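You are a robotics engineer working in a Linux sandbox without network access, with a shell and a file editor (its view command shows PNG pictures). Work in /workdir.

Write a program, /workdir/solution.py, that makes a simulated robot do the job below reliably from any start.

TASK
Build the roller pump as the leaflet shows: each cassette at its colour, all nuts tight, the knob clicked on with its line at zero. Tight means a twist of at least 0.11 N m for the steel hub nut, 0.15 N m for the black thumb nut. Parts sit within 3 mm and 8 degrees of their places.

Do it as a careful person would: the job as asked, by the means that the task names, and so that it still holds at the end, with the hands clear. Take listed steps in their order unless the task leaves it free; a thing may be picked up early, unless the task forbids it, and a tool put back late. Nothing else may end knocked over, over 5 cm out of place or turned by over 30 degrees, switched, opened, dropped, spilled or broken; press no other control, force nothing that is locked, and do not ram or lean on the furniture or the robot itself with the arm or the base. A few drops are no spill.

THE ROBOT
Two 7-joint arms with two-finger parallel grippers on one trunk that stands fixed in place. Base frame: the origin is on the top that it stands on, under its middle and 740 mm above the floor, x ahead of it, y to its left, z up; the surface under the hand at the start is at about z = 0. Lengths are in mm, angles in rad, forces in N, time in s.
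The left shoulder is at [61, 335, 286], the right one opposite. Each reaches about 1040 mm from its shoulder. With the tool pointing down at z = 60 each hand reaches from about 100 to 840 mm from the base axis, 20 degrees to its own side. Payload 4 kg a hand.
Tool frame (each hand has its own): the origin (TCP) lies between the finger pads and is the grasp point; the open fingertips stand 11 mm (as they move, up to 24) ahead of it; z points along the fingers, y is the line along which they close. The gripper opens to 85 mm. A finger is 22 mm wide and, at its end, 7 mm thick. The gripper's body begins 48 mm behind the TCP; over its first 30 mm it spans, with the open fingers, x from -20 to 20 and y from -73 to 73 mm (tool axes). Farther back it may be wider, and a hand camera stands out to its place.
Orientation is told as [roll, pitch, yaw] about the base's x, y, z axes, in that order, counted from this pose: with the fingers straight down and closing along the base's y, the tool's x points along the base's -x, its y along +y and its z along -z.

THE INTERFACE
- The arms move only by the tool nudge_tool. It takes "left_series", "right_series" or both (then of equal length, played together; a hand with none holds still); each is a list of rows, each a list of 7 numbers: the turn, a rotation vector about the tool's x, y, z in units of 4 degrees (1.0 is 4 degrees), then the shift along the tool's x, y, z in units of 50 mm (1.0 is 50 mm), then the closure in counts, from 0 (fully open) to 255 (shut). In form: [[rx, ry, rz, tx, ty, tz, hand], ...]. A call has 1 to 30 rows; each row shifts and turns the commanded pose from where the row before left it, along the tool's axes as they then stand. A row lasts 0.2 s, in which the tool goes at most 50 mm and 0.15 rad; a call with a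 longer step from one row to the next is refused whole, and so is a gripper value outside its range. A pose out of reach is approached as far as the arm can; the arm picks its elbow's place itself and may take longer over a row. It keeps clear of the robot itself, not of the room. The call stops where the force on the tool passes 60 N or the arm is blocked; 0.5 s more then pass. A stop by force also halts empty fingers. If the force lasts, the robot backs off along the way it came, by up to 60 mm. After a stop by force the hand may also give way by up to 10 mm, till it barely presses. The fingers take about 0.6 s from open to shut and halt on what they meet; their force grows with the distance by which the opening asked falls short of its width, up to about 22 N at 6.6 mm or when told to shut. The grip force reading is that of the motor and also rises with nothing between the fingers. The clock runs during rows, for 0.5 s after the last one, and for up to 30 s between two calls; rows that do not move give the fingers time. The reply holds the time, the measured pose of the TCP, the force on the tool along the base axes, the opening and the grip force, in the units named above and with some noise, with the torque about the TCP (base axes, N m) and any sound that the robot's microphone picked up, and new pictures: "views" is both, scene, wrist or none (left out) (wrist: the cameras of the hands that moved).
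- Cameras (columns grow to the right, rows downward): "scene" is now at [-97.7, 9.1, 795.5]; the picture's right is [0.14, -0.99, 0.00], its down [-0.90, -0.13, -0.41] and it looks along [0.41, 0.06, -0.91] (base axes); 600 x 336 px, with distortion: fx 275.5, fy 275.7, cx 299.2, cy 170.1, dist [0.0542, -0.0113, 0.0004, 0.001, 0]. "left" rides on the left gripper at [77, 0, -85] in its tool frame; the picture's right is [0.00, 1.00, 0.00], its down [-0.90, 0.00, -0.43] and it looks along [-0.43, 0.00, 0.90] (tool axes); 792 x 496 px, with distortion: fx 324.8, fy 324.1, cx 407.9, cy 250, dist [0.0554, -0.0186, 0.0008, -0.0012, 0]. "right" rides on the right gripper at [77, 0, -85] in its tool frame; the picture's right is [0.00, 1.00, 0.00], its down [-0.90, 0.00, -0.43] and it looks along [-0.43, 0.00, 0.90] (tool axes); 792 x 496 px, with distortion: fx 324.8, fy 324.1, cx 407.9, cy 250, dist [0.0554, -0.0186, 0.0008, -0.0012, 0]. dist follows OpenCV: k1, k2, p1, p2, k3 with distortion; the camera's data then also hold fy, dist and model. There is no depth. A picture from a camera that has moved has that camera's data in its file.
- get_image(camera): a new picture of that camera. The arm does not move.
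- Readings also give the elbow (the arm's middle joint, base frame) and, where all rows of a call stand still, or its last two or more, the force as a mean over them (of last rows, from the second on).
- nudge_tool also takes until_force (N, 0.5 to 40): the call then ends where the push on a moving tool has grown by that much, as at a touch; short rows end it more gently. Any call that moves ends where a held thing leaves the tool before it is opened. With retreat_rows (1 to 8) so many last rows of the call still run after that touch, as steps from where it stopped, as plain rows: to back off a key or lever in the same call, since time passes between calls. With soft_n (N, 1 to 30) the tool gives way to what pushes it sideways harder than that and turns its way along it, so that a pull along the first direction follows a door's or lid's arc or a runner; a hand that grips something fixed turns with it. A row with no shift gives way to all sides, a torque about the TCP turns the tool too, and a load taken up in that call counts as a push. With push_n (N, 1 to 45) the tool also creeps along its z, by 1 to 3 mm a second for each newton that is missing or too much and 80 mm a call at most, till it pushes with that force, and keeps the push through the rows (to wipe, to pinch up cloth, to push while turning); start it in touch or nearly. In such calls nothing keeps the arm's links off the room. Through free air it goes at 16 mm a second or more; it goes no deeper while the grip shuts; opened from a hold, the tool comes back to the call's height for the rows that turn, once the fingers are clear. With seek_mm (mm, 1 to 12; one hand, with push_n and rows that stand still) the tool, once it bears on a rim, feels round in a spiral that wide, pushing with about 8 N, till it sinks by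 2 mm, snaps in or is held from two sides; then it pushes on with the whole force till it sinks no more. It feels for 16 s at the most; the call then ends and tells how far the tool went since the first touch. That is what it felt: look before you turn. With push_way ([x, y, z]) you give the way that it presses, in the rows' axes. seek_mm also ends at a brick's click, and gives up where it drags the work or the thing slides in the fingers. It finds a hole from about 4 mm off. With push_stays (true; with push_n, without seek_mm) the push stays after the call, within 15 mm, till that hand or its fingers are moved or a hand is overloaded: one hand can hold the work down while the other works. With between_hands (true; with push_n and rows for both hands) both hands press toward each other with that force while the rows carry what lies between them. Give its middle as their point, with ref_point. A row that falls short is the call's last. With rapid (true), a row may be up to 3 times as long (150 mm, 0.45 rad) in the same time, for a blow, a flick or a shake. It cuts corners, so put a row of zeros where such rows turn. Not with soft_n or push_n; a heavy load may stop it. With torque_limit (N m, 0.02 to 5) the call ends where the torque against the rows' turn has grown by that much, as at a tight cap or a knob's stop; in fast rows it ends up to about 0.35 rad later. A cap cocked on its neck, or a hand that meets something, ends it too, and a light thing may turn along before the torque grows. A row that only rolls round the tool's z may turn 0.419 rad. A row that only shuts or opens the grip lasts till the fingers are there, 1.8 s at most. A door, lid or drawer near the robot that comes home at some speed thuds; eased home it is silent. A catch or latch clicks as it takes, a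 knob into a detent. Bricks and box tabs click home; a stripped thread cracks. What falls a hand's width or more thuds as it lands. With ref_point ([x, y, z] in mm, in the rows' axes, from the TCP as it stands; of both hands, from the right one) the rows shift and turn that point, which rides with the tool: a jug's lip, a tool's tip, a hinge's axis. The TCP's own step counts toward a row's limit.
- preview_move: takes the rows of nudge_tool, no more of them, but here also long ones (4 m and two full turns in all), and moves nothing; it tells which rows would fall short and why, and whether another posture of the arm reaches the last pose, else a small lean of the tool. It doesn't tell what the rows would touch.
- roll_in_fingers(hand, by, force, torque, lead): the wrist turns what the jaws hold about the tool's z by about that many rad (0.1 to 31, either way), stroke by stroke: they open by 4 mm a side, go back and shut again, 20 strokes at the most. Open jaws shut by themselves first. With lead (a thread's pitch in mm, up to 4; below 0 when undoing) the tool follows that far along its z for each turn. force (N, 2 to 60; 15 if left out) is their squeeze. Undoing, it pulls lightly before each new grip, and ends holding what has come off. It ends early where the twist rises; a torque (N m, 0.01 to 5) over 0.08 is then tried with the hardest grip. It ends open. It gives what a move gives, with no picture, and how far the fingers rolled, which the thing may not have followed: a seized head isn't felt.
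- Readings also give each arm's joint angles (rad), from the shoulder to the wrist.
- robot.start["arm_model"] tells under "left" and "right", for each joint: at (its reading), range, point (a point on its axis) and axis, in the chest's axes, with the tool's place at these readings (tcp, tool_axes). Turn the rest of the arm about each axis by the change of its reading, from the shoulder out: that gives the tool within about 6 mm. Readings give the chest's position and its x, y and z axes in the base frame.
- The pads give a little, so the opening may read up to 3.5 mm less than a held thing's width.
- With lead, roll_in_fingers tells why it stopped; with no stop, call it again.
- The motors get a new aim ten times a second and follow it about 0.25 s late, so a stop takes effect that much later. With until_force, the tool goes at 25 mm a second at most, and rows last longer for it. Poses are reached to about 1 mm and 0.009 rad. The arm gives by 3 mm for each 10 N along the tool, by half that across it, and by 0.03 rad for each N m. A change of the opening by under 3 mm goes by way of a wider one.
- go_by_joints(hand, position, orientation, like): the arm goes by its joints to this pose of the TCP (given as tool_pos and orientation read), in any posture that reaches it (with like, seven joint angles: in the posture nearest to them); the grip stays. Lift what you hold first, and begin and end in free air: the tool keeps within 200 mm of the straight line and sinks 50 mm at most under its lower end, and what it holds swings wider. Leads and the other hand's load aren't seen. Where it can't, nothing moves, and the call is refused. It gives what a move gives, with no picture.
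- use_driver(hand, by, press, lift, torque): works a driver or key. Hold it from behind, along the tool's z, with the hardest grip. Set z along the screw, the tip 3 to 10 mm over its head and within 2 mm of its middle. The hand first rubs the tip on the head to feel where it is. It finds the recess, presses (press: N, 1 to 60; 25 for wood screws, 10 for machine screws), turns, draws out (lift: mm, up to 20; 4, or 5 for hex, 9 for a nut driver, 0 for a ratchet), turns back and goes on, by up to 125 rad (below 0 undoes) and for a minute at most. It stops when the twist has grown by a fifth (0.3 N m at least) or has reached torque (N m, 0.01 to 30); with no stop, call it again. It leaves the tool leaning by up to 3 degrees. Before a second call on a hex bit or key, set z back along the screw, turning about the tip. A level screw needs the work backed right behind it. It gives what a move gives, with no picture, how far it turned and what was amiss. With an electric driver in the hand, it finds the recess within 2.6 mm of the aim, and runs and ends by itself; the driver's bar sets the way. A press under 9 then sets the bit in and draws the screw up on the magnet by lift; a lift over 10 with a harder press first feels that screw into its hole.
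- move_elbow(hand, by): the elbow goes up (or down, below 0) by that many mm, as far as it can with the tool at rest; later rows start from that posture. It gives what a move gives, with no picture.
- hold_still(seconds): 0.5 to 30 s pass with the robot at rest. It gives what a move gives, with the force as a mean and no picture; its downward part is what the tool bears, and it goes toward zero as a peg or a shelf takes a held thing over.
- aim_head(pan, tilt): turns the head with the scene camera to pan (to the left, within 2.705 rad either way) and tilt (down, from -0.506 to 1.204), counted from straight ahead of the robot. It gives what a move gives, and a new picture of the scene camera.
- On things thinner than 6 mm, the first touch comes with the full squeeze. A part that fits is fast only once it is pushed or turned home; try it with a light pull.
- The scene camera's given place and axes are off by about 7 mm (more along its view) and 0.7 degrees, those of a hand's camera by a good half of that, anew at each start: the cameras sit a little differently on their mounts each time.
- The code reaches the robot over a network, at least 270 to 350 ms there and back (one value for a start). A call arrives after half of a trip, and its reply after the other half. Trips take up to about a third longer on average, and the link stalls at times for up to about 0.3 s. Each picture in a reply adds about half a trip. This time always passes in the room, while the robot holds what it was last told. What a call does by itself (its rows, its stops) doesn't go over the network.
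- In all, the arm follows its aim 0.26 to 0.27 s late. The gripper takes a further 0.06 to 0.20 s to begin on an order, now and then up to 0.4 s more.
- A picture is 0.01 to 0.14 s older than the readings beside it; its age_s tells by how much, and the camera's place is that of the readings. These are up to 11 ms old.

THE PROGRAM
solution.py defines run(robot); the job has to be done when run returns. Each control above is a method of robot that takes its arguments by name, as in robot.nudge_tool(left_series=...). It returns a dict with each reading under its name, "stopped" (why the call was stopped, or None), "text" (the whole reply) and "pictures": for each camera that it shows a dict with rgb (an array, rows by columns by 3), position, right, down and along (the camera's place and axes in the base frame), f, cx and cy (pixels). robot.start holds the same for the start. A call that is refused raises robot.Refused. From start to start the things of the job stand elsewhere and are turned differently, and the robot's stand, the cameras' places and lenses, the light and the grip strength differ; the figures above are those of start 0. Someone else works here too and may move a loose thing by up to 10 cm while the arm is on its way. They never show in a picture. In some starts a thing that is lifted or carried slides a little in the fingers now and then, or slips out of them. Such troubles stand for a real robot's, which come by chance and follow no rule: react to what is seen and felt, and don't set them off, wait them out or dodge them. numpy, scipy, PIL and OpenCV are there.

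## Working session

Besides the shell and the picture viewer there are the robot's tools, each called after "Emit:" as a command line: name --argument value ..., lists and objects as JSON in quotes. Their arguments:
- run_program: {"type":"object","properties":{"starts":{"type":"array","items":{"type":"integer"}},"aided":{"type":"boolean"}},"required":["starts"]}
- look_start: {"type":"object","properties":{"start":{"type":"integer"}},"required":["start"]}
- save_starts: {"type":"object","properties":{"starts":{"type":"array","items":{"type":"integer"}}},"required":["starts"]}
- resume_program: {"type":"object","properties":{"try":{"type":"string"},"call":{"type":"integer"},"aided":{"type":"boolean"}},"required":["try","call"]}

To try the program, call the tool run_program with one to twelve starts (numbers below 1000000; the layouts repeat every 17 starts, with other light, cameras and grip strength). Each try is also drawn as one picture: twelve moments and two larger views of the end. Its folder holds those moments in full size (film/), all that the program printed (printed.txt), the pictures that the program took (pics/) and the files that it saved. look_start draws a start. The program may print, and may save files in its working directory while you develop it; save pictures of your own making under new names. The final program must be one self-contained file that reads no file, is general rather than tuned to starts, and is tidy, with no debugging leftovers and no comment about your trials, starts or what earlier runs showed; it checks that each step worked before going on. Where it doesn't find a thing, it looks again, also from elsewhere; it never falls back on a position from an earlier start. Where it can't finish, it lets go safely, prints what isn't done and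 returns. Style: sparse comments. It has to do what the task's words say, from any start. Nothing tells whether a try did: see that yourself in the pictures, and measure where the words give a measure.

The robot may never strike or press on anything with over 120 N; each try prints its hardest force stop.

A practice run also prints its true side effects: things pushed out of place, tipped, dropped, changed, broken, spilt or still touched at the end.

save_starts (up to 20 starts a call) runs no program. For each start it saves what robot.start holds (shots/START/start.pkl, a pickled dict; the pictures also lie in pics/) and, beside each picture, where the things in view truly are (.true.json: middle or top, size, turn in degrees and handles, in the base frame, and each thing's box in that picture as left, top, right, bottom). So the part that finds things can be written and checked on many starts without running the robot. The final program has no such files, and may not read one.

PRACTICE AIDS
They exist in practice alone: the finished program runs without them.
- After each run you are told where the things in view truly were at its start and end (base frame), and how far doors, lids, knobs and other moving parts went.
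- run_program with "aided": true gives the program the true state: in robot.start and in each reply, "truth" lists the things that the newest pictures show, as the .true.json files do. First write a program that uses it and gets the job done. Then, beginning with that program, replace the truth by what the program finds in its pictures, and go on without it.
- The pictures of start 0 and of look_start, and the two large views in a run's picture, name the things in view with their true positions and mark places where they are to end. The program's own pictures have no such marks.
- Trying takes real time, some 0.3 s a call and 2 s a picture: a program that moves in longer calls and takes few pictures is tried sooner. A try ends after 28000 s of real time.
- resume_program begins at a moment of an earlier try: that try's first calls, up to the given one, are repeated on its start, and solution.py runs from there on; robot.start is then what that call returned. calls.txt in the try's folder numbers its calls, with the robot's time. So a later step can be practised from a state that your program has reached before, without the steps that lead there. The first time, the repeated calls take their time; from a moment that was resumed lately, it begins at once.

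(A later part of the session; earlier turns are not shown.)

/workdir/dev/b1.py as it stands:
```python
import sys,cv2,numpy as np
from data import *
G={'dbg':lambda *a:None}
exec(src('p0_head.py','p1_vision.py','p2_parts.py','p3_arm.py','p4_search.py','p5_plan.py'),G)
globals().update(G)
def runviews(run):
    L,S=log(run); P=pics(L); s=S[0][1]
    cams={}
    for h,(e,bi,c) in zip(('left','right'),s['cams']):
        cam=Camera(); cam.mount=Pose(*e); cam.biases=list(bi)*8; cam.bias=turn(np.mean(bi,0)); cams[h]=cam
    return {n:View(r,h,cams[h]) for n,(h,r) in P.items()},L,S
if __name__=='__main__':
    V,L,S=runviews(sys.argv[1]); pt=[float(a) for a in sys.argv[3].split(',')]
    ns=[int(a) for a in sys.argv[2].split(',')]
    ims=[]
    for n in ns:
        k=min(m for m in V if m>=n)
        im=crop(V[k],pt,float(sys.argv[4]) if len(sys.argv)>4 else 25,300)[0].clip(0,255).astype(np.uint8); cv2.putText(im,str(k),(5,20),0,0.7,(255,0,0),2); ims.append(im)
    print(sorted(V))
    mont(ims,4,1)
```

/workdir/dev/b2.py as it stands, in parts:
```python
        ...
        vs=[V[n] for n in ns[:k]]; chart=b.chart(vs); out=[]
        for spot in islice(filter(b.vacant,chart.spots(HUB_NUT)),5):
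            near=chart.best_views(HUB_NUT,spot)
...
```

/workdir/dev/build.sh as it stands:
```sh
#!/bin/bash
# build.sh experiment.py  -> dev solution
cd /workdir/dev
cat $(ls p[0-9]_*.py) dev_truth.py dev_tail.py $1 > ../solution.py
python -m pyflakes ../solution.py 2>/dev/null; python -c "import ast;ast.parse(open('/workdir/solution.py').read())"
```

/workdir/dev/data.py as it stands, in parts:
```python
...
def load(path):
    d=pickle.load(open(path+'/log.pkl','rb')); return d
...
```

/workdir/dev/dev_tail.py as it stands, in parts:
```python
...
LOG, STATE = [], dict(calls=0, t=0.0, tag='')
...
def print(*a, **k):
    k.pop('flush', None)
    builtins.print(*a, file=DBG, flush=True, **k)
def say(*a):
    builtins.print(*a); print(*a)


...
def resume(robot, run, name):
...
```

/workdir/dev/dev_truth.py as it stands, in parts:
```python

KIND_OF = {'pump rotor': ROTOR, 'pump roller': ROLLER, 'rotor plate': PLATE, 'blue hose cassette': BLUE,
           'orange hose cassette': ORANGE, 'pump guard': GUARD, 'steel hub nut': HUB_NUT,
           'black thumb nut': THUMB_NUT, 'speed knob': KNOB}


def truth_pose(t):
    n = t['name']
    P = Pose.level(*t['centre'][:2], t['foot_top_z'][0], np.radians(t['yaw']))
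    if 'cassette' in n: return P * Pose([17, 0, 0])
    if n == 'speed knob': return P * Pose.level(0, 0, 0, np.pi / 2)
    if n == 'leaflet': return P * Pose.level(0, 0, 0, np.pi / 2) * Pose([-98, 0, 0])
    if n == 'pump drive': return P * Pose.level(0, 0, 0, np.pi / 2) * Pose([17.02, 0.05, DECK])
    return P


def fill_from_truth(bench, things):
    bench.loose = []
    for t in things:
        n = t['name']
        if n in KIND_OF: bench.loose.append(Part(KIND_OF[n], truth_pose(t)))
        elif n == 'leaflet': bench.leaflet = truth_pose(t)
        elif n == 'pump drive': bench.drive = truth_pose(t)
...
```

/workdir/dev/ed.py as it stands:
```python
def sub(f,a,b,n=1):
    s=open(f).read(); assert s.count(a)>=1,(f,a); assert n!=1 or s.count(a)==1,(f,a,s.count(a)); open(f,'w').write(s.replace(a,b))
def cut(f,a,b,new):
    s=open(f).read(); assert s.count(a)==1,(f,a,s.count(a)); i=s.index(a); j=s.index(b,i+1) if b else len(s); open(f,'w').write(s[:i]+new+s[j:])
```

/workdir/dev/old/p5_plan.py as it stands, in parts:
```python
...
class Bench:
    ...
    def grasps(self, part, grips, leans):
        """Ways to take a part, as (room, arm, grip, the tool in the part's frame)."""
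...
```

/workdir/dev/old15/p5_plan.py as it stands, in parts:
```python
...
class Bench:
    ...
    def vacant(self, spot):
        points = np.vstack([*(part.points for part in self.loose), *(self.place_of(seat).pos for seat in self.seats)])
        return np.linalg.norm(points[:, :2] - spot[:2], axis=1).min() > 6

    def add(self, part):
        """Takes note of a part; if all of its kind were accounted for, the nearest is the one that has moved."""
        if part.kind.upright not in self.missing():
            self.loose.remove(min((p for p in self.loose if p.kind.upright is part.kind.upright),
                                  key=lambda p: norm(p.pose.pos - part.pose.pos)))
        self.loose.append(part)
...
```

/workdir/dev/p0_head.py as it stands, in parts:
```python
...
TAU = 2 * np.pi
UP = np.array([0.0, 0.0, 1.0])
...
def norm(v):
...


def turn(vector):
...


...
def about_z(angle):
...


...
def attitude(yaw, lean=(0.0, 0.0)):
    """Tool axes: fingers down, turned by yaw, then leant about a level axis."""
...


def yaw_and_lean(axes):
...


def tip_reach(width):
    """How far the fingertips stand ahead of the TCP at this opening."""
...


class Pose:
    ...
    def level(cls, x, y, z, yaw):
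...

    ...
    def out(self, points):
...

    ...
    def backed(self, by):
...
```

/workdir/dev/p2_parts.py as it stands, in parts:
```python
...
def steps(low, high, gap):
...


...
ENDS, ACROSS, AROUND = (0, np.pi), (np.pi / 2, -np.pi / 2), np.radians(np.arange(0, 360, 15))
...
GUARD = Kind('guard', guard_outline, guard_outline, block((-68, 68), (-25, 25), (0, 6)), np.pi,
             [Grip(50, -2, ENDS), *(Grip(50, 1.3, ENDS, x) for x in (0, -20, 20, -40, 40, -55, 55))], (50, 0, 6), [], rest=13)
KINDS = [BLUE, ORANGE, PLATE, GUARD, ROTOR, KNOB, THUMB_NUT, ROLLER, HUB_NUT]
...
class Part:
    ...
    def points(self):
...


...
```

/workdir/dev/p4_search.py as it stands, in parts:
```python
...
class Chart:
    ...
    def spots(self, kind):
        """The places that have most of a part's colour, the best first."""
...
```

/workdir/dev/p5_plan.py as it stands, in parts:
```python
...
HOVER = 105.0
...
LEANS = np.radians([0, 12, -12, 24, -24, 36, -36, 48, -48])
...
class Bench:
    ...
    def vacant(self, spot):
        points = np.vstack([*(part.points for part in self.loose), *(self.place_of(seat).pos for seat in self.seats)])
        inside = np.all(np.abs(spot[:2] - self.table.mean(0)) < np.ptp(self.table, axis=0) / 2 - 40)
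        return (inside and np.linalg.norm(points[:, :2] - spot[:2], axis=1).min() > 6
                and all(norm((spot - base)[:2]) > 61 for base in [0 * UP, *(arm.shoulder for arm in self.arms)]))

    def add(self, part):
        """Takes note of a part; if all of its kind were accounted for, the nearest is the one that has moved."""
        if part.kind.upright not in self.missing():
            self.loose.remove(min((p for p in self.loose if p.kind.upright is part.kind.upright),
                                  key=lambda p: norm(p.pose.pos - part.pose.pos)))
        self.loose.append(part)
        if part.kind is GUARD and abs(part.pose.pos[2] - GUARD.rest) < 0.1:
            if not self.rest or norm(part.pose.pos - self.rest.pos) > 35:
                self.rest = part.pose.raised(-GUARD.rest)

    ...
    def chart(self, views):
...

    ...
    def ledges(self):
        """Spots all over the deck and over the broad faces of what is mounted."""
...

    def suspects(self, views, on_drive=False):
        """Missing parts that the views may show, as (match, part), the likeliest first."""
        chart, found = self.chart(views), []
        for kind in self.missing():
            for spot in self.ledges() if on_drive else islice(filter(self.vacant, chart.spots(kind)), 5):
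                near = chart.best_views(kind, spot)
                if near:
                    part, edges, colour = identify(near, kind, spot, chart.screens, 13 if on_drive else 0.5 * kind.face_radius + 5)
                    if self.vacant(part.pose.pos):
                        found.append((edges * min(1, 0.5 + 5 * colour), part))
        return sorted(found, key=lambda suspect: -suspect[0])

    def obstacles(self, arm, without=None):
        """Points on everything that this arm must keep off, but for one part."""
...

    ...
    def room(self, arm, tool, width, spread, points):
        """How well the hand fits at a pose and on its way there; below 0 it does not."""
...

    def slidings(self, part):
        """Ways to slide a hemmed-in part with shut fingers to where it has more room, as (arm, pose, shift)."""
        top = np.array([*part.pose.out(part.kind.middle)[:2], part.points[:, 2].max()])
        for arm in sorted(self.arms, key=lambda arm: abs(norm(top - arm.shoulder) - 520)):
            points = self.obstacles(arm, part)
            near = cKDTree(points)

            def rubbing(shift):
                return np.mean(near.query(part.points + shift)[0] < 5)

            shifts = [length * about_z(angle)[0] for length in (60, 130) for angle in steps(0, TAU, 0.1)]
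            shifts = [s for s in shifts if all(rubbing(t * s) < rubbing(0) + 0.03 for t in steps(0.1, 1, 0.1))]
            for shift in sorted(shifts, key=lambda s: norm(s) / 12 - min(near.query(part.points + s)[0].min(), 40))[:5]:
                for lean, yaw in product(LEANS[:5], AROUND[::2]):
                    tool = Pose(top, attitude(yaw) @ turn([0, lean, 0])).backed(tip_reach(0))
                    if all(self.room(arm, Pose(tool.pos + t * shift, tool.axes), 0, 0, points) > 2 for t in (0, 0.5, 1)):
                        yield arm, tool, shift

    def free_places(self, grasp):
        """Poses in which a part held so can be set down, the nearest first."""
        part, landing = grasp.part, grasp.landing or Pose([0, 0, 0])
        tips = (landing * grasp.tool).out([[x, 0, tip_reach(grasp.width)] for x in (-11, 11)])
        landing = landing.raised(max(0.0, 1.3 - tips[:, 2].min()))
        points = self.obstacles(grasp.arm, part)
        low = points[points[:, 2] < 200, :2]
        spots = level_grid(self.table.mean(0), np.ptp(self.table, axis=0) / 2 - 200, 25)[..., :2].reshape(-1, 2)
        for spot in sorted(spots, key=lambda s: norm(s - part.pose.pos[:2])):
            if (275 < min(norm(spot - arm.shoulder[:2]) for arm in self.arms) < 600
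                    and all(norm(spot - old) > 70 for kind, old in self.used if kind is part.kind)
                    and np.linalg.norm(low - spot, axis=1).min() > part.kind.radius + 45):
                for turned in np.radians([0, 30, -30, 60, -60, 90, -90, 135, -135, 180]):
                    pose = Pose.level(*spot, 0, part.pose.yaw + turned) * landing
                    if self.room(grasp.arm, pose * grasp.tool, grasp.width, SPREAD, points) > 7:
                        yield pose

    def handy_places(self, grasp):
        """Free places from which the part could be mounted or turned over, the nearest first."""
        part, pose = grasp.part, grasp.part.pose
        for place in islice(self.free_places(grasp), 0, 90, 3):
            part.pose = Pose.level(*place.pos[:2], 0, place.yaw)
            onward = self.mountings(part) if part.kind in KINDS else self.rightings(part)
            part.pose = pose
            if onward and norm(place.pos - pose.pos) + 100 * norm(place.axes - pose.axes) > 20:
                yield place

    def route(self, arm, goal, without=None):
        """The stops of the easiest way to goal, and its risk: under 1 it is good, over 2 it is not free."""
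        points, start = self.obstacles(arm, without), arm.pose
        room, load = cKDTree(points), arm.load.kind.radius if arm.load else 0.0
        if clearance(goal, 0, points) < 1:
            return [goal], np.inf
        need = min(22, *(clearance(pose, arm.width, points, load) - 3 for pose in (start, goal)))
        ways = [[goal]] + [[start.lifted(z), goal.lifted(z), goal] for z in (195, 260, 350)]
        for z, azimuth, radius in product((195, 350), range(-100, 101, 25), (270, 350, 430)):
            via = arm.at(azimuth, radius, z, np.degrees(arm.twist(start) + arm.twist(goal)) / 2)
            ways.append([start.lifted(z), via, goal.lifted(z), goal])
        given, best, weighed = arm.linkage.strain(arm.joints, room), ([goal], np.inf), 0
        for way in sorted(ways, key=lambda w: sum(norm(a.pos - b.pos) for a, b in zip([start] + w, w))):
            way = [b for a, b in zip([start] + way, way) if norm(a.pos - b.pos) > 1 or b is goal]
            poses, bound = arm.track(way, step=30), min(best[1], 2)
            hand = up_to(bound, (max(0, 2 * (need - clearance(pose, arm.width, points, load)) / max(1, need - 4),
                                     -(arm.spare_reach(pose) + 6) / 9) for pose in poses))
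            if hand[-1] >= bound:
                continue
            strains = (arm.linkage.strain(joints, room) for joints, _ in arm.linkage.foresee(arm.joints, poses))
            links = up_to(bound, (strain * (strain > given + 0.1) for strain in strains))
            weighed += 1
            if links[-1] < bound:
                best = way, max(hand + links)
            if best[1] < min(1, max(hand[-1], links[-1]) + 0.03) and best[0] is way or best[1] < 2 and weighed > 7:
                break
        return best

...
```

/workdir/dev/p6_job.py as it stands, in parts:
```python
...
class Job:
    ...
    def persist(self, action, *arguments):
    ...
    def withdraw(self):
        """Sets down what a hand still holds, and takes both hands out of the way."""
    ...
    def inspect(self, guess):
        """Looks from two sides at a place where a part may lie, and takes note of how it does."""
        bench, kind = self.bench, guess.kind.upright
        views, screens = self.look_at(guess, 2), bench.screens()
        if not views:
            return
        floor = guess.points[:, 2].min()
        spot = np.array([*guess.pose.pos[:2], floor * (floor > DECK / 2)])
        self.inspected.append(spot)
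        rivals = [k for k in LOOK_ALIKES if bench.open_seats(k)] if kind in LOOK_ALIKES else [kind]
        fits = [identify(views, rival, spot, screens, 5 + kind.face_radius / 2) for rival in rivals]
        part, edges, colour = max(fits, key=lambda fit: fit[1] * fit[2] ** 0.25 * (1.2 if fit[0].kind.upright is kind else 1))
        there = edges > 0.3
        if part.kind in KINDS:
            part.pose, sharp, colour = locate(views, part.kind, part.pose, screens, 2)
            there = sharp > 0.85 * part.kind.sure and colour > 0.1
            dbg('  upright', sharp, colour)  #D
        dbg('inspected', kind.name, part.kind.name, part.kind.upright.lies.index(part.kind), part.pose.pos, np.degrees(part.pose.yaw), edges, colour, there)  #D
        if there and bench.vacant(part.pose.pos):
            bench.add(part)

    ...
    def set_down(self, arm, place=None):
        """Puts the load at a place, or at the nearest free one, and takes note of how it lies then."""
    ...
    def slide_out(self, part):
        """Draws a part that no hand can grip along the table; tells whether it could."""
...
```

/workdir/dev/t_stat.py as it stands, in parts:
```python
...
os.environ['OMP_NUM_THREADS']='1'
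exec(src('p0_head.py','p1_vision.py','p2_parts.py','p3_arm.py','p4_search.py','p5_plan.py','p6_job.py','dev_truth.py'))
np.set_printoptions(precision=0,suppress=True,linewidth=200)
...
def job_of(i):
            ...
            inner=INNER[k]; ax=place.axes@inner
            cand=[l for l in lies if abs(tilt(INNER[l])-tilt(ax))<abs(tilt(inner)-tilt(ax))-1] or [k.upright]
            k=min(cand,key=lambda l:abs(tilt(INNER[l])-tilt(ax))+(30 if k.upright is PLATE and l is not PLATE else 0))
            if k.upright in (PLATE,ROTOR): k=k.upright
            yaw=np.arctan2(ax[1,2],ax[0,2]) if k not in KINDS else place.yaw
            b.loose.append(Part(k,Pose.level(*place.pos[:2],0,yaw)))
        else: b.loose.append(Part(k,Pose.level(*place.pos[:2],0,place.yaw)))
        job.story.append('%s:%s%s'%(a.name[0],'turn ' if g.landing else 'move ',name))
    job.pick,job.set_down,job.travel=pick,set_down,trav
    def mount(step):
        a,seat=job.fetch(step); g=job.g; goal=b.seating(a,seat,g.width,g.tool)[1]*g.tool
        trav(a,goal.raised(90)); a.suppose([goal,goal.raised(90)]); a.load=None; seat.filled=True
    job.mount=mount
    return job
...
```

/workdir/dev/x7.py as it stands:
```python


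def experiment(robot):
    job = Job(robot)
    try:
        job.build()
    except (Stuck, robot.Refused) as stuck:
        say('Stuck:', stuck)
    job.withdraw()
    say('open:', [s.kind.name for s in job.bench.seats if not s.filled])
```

```bash
cd /workdir/dev; export OMP_NUM_THREADS=1 OPENBLAS_NUM_THREADS=1; python - <<'E'
from ed import *
cut('p5_plan.py','''        inside = np.all(np.abs(spot[:2] - self.table.mean(0))''','''    def add(self, part):''','''        return np.linalg.norm(points[:, :2] - spot[:2], axis=1).min() > 6

    def on_open_table(self, spot):
        return (np.all(np.abs(spot[:2] - self.table.mean(0)) < np.ptp(self.table, axis=0) / 2 - 32) and self.vacant(spot)
                and all(norm((spot - base)[:2]) > 61 for base in [0 * UP, *(arm.shoulder for arm in self.arms)]))

''')
sub('p5_plan.py','islice(filter(self.vacant, chart.spots(kind)), 5)','islice(filter(self.on_open_table, chart.spots(kind)), 5)')
sub('p6_job.py','there = edges > 0.3\n','there = edges > 0.3 and colour > 0.03\n')
sub('b2.py','filter(b.vacant,','filter(b.on_open_table,')
E
python b2.py; cat > x8.py <<'E'


def experiment(robot):
    job = resume(robot, '015_start16', RESUME)
    bench = job.bench
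    bench.loose = [p for p in bench.loose if p.kind is not GUARD]
    job.last_arm = job.arms[1]
    job.inspect(Part(GUARD, Pose.level(428.37, -355.11, 0, np.radians(88.7))))
    for kind in (GUARD,):
        step = [s for s in bench.seats if s.kind is kind]
        arm, seat = job.persist(job.fetch, step)
        say('fetched', kind.name, STATE['t'])
        job.set_down(arm)
    job.withdraw()
E
python - <<'E'
import pickle
L,S=pickle.load(open('/workdir/runs/015_start16/log.pkl','rb')); print([(n,s['calls']) for n,s in S])
E
sed -n 70,80p ../runs/015_start16/calls.txt | cut -c1-150
```

```text
[[ -65. -895.]
 [ 770.  500.]]
1 ['*[372.  50.] e0.40 c0.18 b0.98', '[ 398. -152.] e0.32 c0.00 b0.52', '[ 398. -132.] e0.35 c0.00 b0.60', '[200. 112.] e0.29 c0.05 b0.90', '[290. 160.] e0.35 c0.83 b0.99']
2 ['*[372.  50.] e0.40 c0.87 b0.98', '[425. -12.] e0.40 c0.00 b0.62', '[435. -50.] e0.47 c0.00 b0.42', '[ 455. -148.] e0.46 c0.00 b0.46', '[ 470. -228.] e0.41 c0.00 b0.50']
3 ['*[372.  50.] e0.41 c0.67 b0.99', '[595.  38.] e0.43 c0.00 b0.63', '[425. -12.] e0.32 c0.00 b0.64', '[545.  28.] e0.47 c0.00 b0.47', '[435. -50.] e0.45 c0.00 b0.42']
4 ['*[372.  50.] e0.41 c0.67 b0.99', '[595.  38.] e0.45 c0.00 b0.62', '[545.  28.] e0.52 c0.00 b0.40', '[520.  22.] e0.53 c0.00 b0.40', '[425. -12.] e0.32 c0.00 b0.64']
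5 ['*[372.  50.] e0.41 c0.67 b0.99', '[595.  38.] e0.45 c0.00 b0.62', '[545.  28.] e0.52 c0.00 b0.40', '[520.  22.] e0.53 c0.00 b0.40', '[425. -12.] e0.32 c0.00 b0.64']
6 ['*[372.  50.] e0.41 c0.67 b0.99', '[595.  38.] e0.45 c0.00 b0.62', '[520.  22.] e0.53 c0.00 b0.40', '[545.  28.] e0.52 c0.00 b0.40', '[425. -12.] e0.32 c0.00 b0.64']
[[ -65. -795.]
 [ 770.  600.]]
1 ['*[410. 108.] e0.46 c0.49 b0.99', '[398. -88.] e0.41 c0.00 b0.41', '[398. -68.] e0.42 c0.00 b0.40', '[ 398. -122.] e0.37 c0.00 b0.48', '[398. -40.] e0.36 c0.00 b0.54']
2 ['*[412. 110.] e0.44 c0.45 b0.99', '[398. -70.] e0.41 c0.00 b0.40', '[400. -40.] e0.31 c0.02 b0.59', '[ 495. -108.] e0.55 c0.00 b0.45', '[ 398. -122.] e0.37 c0.00 b0.48']
3 ['*[410. 108.] e0.44 c0.84 b0.99', '[ 300. -262.] e0.40 c0.05 b0.54', '[398. -72.] e0.47 c0.00 b0.41', '[ 290. -285.] e0.40 c0.05 b0.54', '[580. 140.] e0.50 c0.00 b0.38']
4 ['*[410. 108.] e0.44 c0.84 b0.99', '[708. 120.] e0.36 c0.00 b0.44', '[ 480. -202.] e0.37 c0.00 b0.46', '[ 475. -232.] e0.34 c0.00 b0.45', '[672. 128.] e0.44 c0.00 b0.38']
5 ['*[410. 108.] e0.44 c0.84 b0.99', '[708. 120.] e0.36 c0.00 b0.44', '[ 480. -202.] e0.37 c0.00 b0.46', '[ 475. -232.] e0.34 c0.00 b0.45', '[672. 128.] e0.44 c0.00 b0.38']
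[('surveyed', 35), ('mended 1', 57)]
70 209.3 s nudge_tool
71 210.6 s nudge_tool
72 212.3 s nudge_tool
73 215.1 s nudge_tool
74 216.2 s nudge_tool
75 227.6 s nudge_tool
76 228.7 s nudge_tool
77 232.5 s nudge_tool
78 233.6 s nudge_tool
79 241.2 s nudge_tool
80 242.3 s nudge_tool
```

```bash
cd /workdir/dev; sed -i "s/RESUME/'mended 1'/" x8.py; ./build.sh x8.py
```

```text
(no output)
```

Emit:
resume_program --try "015_start16" --call 78 --aided true

```text
start 16: the program ran to its end; ended at 328 s after 31 calls; force stops 0; side effects: none; picture: runs/016_start16/film.png
truly, at the start (base frame, mm): pump rotor middle [324.0, 78.0, 16.0], turned -101.0 degrees; pump roller middle [297.0, -71.0, 9.0], turned 17.0 degrees; rotor plate middle [137.0, -115.0, 7.0], turned -119.0 degrees; blue hose cassette middle [240.0, -354.0, 18.0], turned 116.0 degrees; pump guard middle [376.0, -380.0, 16.0], turned -77.0 degrees; steel hub nut middle [361.0, -67.0, 7.0], turned -123.0 degrees; black thumb nut middle [294.0, -535.0, 7.0], turned 81.0 degrees; black thumb nut middle [377.0, -550.0, 7.0], turned 137.0 degrees; speed knob middle [443.0, 151.0, 9.0], turned 33.0 degrees; leaflet middle [556.0, -222.0, 133.0], turned -92.0 degrees; pump drive middle [323.0, -200.0, 54.0], turned -90.0 degrees; guard rest middle [376.0, -380.0, 7.0], turned -77.0 degrees
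truly, at the end (base frame, mm): pump rotor middle [550.0, -23.0, 27.0], turned -70.0 degrees; pump roller middle [285.0, -35.0, 9.0], turned -96.0 degrees; pump roller middle [297.0, -71.0, 9.0], turned 17.0 degrees; rotor plate middle [137.0, -115.0, 7.0], turned -119.0 degrees; blue hose cassette middle [240.0, -354.0, 18.0], turned 116.0 degrees; orange hose cassette middle [115.0, -512.0, 18.0], turned -97.0 degrees; pump guard middle [425.0, -303.0, 3.0], turned -88.0 degrees; steel hub nut middle [361.0, -67.0, 7.0], turned -123.0 degrees; black thumb nut middle [294.0, -535.0, 7.0], turned 81.0 degrees; black thumb nut middle [377.0, -550.0, 7.0], turned 137.0 degrees; speed knob middle [443.0, 151.0, 9.0], turned 33.0 degrees; leaflet middle [556.0, -222.0, 133.0], turned -92.0 degrees; pump drive middle [323.0, -200.0, 54.0], turned -90.0 degrees; guard rest middle [374.0, -380.0, 7.0], turned -79.0 degrees
Traceback (most recent call last):
  File "solution.py", line 2119, in run
    experiment(robot)
    ~~~~~~~~~~^^^^^^^
  File "solution.py", line 2147, in experiment
    arm, seat = job.persist(job.fetch, step)
                ~~~~~~~~~~~^^^^^^^^^^^^^^^^^
  File "solution.py", line 1528, in persist
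    raise Stuck('too many tries')
<run_path>.Stuck: too many tries
```

```bash
cd /workdir; cut -c1-200 runs/016_start16/dbg.txt | head -50
```

```text
[61 239]   upright 0.64 0.61
[61 239] inspected guard guard 0 [ 426.42 -359.48    2.01] 91.09 0.66 0.61 True
[61 239] slide guard right [ 426.67 -359.45   34.66] [-1.5  59.98  0.  ]
   <64 nudge_tool> stopped in row 12 (right hand): the force on the tool changed by as much as was asked; the commanded pose now lies on the row's line, as far along as the tool got
[65 255] slid [ -1.57  57.65 -10.76] [ 0.  -3.6  5.9]
[70 267]   upright 0.53 0.39
[70 267] inspected guard guard 0 [ 424.9  -302.99   -0.  ] 91.75 0.53 0.39 True
Trying again: no hand can take the guard
[70 267]   at right [ 424.8 -299.1  103. ] [0.28 0.1 ] 84.80 [-0.1  -0.09 -0.18]
Trying again: no hand can take the guard
[73 280]   at right [ 423.8 -299.7  164.5] [0.31 0.05] 84.80 [0.4 0.4 0.2]
Trying again: no hand can take the guard
[76 288]   at right [ 424.9 -298.7  223.2] [0.35 0.07] 84.80 [ 0.2  0.  -0.3]
Trying again: no hand can take the guard
[78 295]   at right [ 424.8 -298.7  222.9] [0.35 0.07] 84.80 [ 0.17 -0.02 -0.01]
Trying again: no hand can take the guard
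[80 302]   at right [ 424.8 -298.7  222.9] [0.35 0.07] 84.80 [ 0.13  0.1  -0.1 ]
Trying again: no hand can take the guard
[82 308]   at right [ 424.8 -298.7  222.9] [0.35 0.07] 84.80 [-0.18  0.09 -0.2 ]
Trying again: no hand can take the guard
[84 315]   at right [ 424.8 -298.7  222.9] [0.35 0.07] 84.80 [ 0.16 -0.17  0.19]
Trying again: no hand can take the guard
[86 321]   at right [ 424.8 -298.7  222.9] [0.35 0.07] 84.80 [ 0.12 -0.05  0.08]
Traceback (most recent call last):
  File "solution.py", line 2119, in run
    experiment(robot)
    ~~~~~~~~~~^^^^^^^
  File "solution.py", line 2147, in experiment
    arm, seat = job.persist(job.fetch, step)
                ~~~~~~~~~~~^^^^^^^^^^^^^^^^^
  File "solution.py", line 1528, in persist
    raise Stuck('too many tries')
<run_path>.Stuck: too many tries

Traceback (most recent call last):
  File "solution.py", line 2119, in run
    experiment(robot)
    ~~~~~~~~~~^^^^^^^
  File "solution.py", line 2147, in experiment
    arm, seat = job.persist(job.fetch, step)
                ~~~~~~~~~~~^^^^^^^^^^^^^^^^^
  File "solution.py", line 1528, in persist
    raise Stuck('too many tries')
<run_path>.Stuck: too many tries

cpu 44.539197509
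```

```bash
cd /workdir/dev; export OMP_NUM_THREADS=1 OPENBLAS_NUM_THREADS=1; python - <<'E'
from ed import *
cut('p5_plan.py','''    def slidings(self, part):''','''    def free_places(self, grasp):''','''    def supposing(self, part, pose, grasps):
        """What grasps a part would allow if it lay in another pose."""
        part.pose, pose = pose, part.pose
        found, part.pose = grasps(part), pose
        return found

    def slidings(self, part):
        """Ways to slide a hemmed-in part with shut fingers to where it can be gripped, as (arm, pose, shift)."""
        top = np.array([*part.pose.out(part.kind.middle)[:2], part.points[:, 2].max()])
        points = {arm: self.obstacles(arm, part) for arm in self.arms}
        near = cKDTree(points[self.arms[0]])

        def gaps(shift):
            return near.query(part.points + shift)[0]

        shifts = [length * about_z(angle)[0] for length in (50, 100, 150, 200) for angle in steps(0, TAU, 0.1)]
        shifts = [shift for shift in shifts if self.on_open_table(top + shift) and all(
            np.mean(gaps(t * shift) < 5) < np.mean(gaps(0) < 5) + 0.03 for t in steps(0, 1, 10 / norm(shift)))]
        for shift in sorted(shifts, key=lambda shift: norm(shift) / 15 - np.minimum(gaps(shift), 30).mean())[:40:2]:
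            if self.supposing(part, Pose(part.pose.pos + shift, part.pose.axes), self.movings):
                for lean, arm, yaw in product(LEANS[:5], self.arms, AROUND[::2]):
                    tool = Pose(top, attitude(yaw) @ turn([0, lean, 0])).backed(tip_reach(0))
                    if all(self.room(arm, Pose(tool.pos + t * shift, tool.axes), 0, 0, points[arm]) > 2 for t in steps(0, 1, 0.25)):
                        yield arm, tool, shift

''')
cut('p5_plan.py','''        part, pose = grasp.part, grasp.part.pose
        for place in islice(self.free_places(grasp), 0, 90, 3):''','''    def route(self''','''        part, pose = grasp.part, grasp.part.pose
        onward = self.mountings if part.kind in KINDS else self.rightings
        for place in islice(self.free_places(grasp), 0, 90, 3):
            if (norm(place.pos - pose.pos) + 100 * norm(place.axes - pose.axes) > 20
                    and self.supposing(part, Pose.level(*place.pos[:2], 0, place.yaw), onward)):
                yield place

''')
sub('p5_plan.py',"if self.on_open_table(top + shift) and all(","if self.on_table(top + shift) and all(")
cut('p5_plan.py','''    def on_open_table(self, spot):''','''    def add(self, part):''','''    def on_table(self, spot):
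        return (np.all(np.abs(spot[:2] - self.table.mean(0)) < np.ptp(self.table, axis=0) / 2 - 32)
                and all(norm((spot - base)[:2]) > 61 for base in [0 * UP, *(arm.shoulder for arm in self.arms)]))

''')
sub('p5_plan.py','''            for spot in self.ledges() if on_drive else islice(filter(self.on_open_table, chart.spots(kind)), 5):
''','''            spots = (spot for spot in chart.spots(kind) if self.on_table(spot) and self.vacant(spot))
            for spot in self.ledges() if on_drive else islice(spots, 5):
''')
sub('b2.py','filter(b.on_open_table,','filter(lambda s:b.on_table(s) and b.vacant(s),')
sub('t_stat.py','''    job.pick,job.set_down,job.travel=pick,set_down,trav
''','''    def slide_out(part):
        for arm,tool,shift in islice(b.slidings(part),20):
            if b.route(arm,tool.backed(HOVER))[1]<1:
                part.pose=Pose(part.pose.pos+shift,part.pose.axes); job.story.append('slide %s'%shift); return True
        return False
    job.pick,job.set_down,job.travel,job.slide_out=pick,set_down,trav,slide_out
''')
E
cat > b4.py <<'E'
from t_stat import *
np.set_printoptions(precision=1,suppress=True,linewidth=200)
for i,pose,rest in ((16,Pose.level(424.9,-303,0,np.radians(91.7)),Pose.level(375.97,-380.52,0,np.radians(-77.4))),(16,Pose.level(428.37,-355.11,0,np.radians(88.7)),Pose.level(375.97,-380.52,0,np.radians(-77.4)))):
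    job=job_of(i); b=job.bench; b.rest=rest
    g=[p for p in b.loose if p.kind is GUARD][0]; g.pose=pose
    t0=time.time(); print([(a.name,t.pos,s,np.degrees(yaw_and_lean(t.axes)[1])) for a,t,s in islice(b.slidings(g),2)],time.time()-t0)
E
python b4.py; time python t_stat.py tipped 120
```

```text
[] 7.886608362197876
[('right', array([ 424. , -352.6,   29.6]), array([  11.2, -149.6,    0. ]), array([ -6. , -10.4])), ('right', array([ 424. , -357.6,   29.6]), array([  11.2, -149.6,    0. ]), array([  6. , -10.4]))] 2.915541887283325
(13, True, 'thumb nut', 3, array([282., -97.]), 5, ['RISK1.7', 'r:turn thumb nut3', 'l:turn thumb nut2'], 22)
(28, True, 'orange cassette', 2, array([ 240., -324.]), 32, ['r:turn orange cassette2', 'r:move orange cassette1', 'r:turn orange cassette1'], 6)
(81, True, 'rotor', 1, array([144., 139.]), 40, ['r:move rotor1', 'r:turn rotor1'], 34)
(84, True, 'orange cassette', 2, array([ 131., -198.]), 6, ['slide [-25. -43.   0.]', 'l:move orange cassette2', 'l:turn orange cassette2', 'l:turn orange cassette1'], 10)
1.0 6.383333333333334
real	6m34.547s
user	12m50.991s
sys	0m0.999s
```

```bash
cd /workdir/dev; ./build.sh x8.py
```

```text
(no output)
```

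Emit:
resume_program --try "015_start16" --call 78 --aided true

```text
start 16: the program ran to its end; ended at 308 s after 30 calls; force stops 0; side effects: none; picture: runs/017_start16/film.png
truly, at the start (base frame, mm): pump rotor middle [324.0, 78.0, 16.0], turned -101.0 degrees; pump roller middle [297.0, -71.0, 9.0], turned 17.0 degrees; rotor plate middle [137.0, -115.0, 7.0], turned -119.0 degrees; blue hose cassette middle [240.0, -354.0, 18.0], turned 116.0 degrees; pump guard middle [376.0, -380.0, 16.0], turned -77.0 degrees; steel hub nut middle [361.0, -67.0, 7.0], turned -123.0 degrees; black thumb nut middle [294.0, -535.0, 7.0], turned 81.0 degrees; black thumb nut middle [377.0, -550.0, 7.0], turned 137.0 degrees; speed knob middle [443.0, 151.0, 9.0], turned 33.0 degrees; leaflet middle [556.0, -222.0, 133.0], turned -92.0 degrees; pump drive middle [323.0, -200.0, 54.0], turned -90.0 degrees; guard rest middle [376.0, -380.0, 7.0], turned -77.0 degrees
truly, at the end (base frame, mm): pump rotor middle [550.0, -23.0, 27.0], turned -70.0 degrees; pump roller middle [285.0, -35.0, 9.0], turned -96.0 degrees; pump roller middle [250.0, 141.0, 9.0], turned 104.0 degrees; pump roller middle [297.0, -71.0, 9.0], turned 17.0 degrees; pump roller middle [349.0, 195.0, 9.0], turned -98.0 degrees; rotor plate middle [137.0, -115.0, 7.0], turned -119.0 degrees; blue hose cassette middle [240.0, -354.0, 18.0], turned 116.0 degrees; orange hose cassette middle [115.0, -512.0, 18.0], turned -97.0 degrees; pump guard middle [525.0, -576.0, 3.0], turned -87.0 degrees; steel hub nut middle [361.0, -67.0, 7.0], turned -123.0 degrees; black thumb nut middle [294.0, -535.0, 7.0], turned 81.0 degrees; black thumb nut middle [377.0, -550.0, 7.0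], turned 137.0 degrees; speed knob middle [443.0, 151.0, 9.0], turned 33.0 degrees; leaflet middle [558.0, -222.0, 133.0], turned -91.0 degrees; guard rest middle [374.0, -380.0, 7.0], turned -80.0 degrees; pump drive middle [323.0, -200.0, 54.0], turned -90.0 degrees
fetched guard 291.3
```

```bash
cd /workdir; cut -c1-200 runs/017_start16/dbg.txt | head -50; cd dev; ./build.sh x7.py
```

```text
[61 239]   upright 0.62 0.59
[61 239] inspected guard guard 0 [ 426.6  -359.6     2.33] 91.16 0.63 0.59 True
[61 239] slide guard right [ 426.87 -359.57   35.26] [  11.21 -149.58    0.  ]
   <64 nudge_tool> stopped in row 12 (right hand): the force on the tool changed by as much as was asked; the commanded pose now lies on the row's line, as far along as the tool got
[65 259] slid [  11.93 -149.33  -11.26] [-0.9  1.8  5.9]
[70 271]   upright 0.73 0.86
[70 271] inspected guard guard 0 [ 436.12 -505.15   -0.  ] 93.29 0.80 0.86 True
[70 271] pick guard 0 [ 436.12 -505.15   -0.  ] right 11.06 50 [ 0. -0.] 241.71
[72 280] sight [-0.13  0.04 -0.  ] -0.01 0.74 0.86
[74 283] close [-0.03  0.4  -0.  ] -0.01 0.89
[78 289] shut 50.30 [ 0.31 -0.14  0.29] [-0.31  0.17  0.22]
[78 289] held [ 0.65  0.29 22.62] [-0.1   0.    0.37] [ 0.   -0.07 -0.03] 0.92
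fetched guard 291.3
[82 296] in hand [ 0.02 -0.03  0.09] [ 0.   -0.05 -0.01] 0.96
   <84 nudge_tool> stopped in row 8 (right hand): the force on the tool changed by as much as was asked; the commanded pose now lies on the row's line, as far along as the tool got
[84 300] set down [ 525.05 -574.93    0.  ] [-0.29 -0.68 -0.02] [-0.3 -0.4  0.6]
cpu 12.255715148
```

```bash
cd /workdir; grep -v "^   <" runs/015_start16/dbg.txt | cut -c1-160 | grep -A8 "DROPPED rotor"; cd dev; python b1.py 015_start16 55,57 550,-23,27 70 | cut -c1-200
```

```text
[51 151] DROPPED rotor [327.2  80.5 190.2]
[53 157] suspect rotor [408.53 -30.    -0.  ]
[57 173]   upright 0.62 0.95
[57 173] inspected rotor rotor 0 [408.53 -30.1   -0.  ] 48.63 0.58 0.95 True
[57 173]    truth ([408.0, -30.0, 16.0], 0)
[57 173] CHECKPOINT mended 1
[57 173] pick guard 0 [ 375.97 -380.52   13.  ] right 14.75 50 [ 0. -0.] 248.31
[60 194] sight [-0.49  0.21  0.  ] -0.04 0.63 0.98
[62 196] close [ 0.19  0.12 -0.  ] 0.04 0.81
[7, 9, 11, 14, 16, 18, 20, 22, 24, 28, 31, 33, 35, 37, 39, 43, 53, 55, 57, 60, 62, 66, 74, 76, 78]
```

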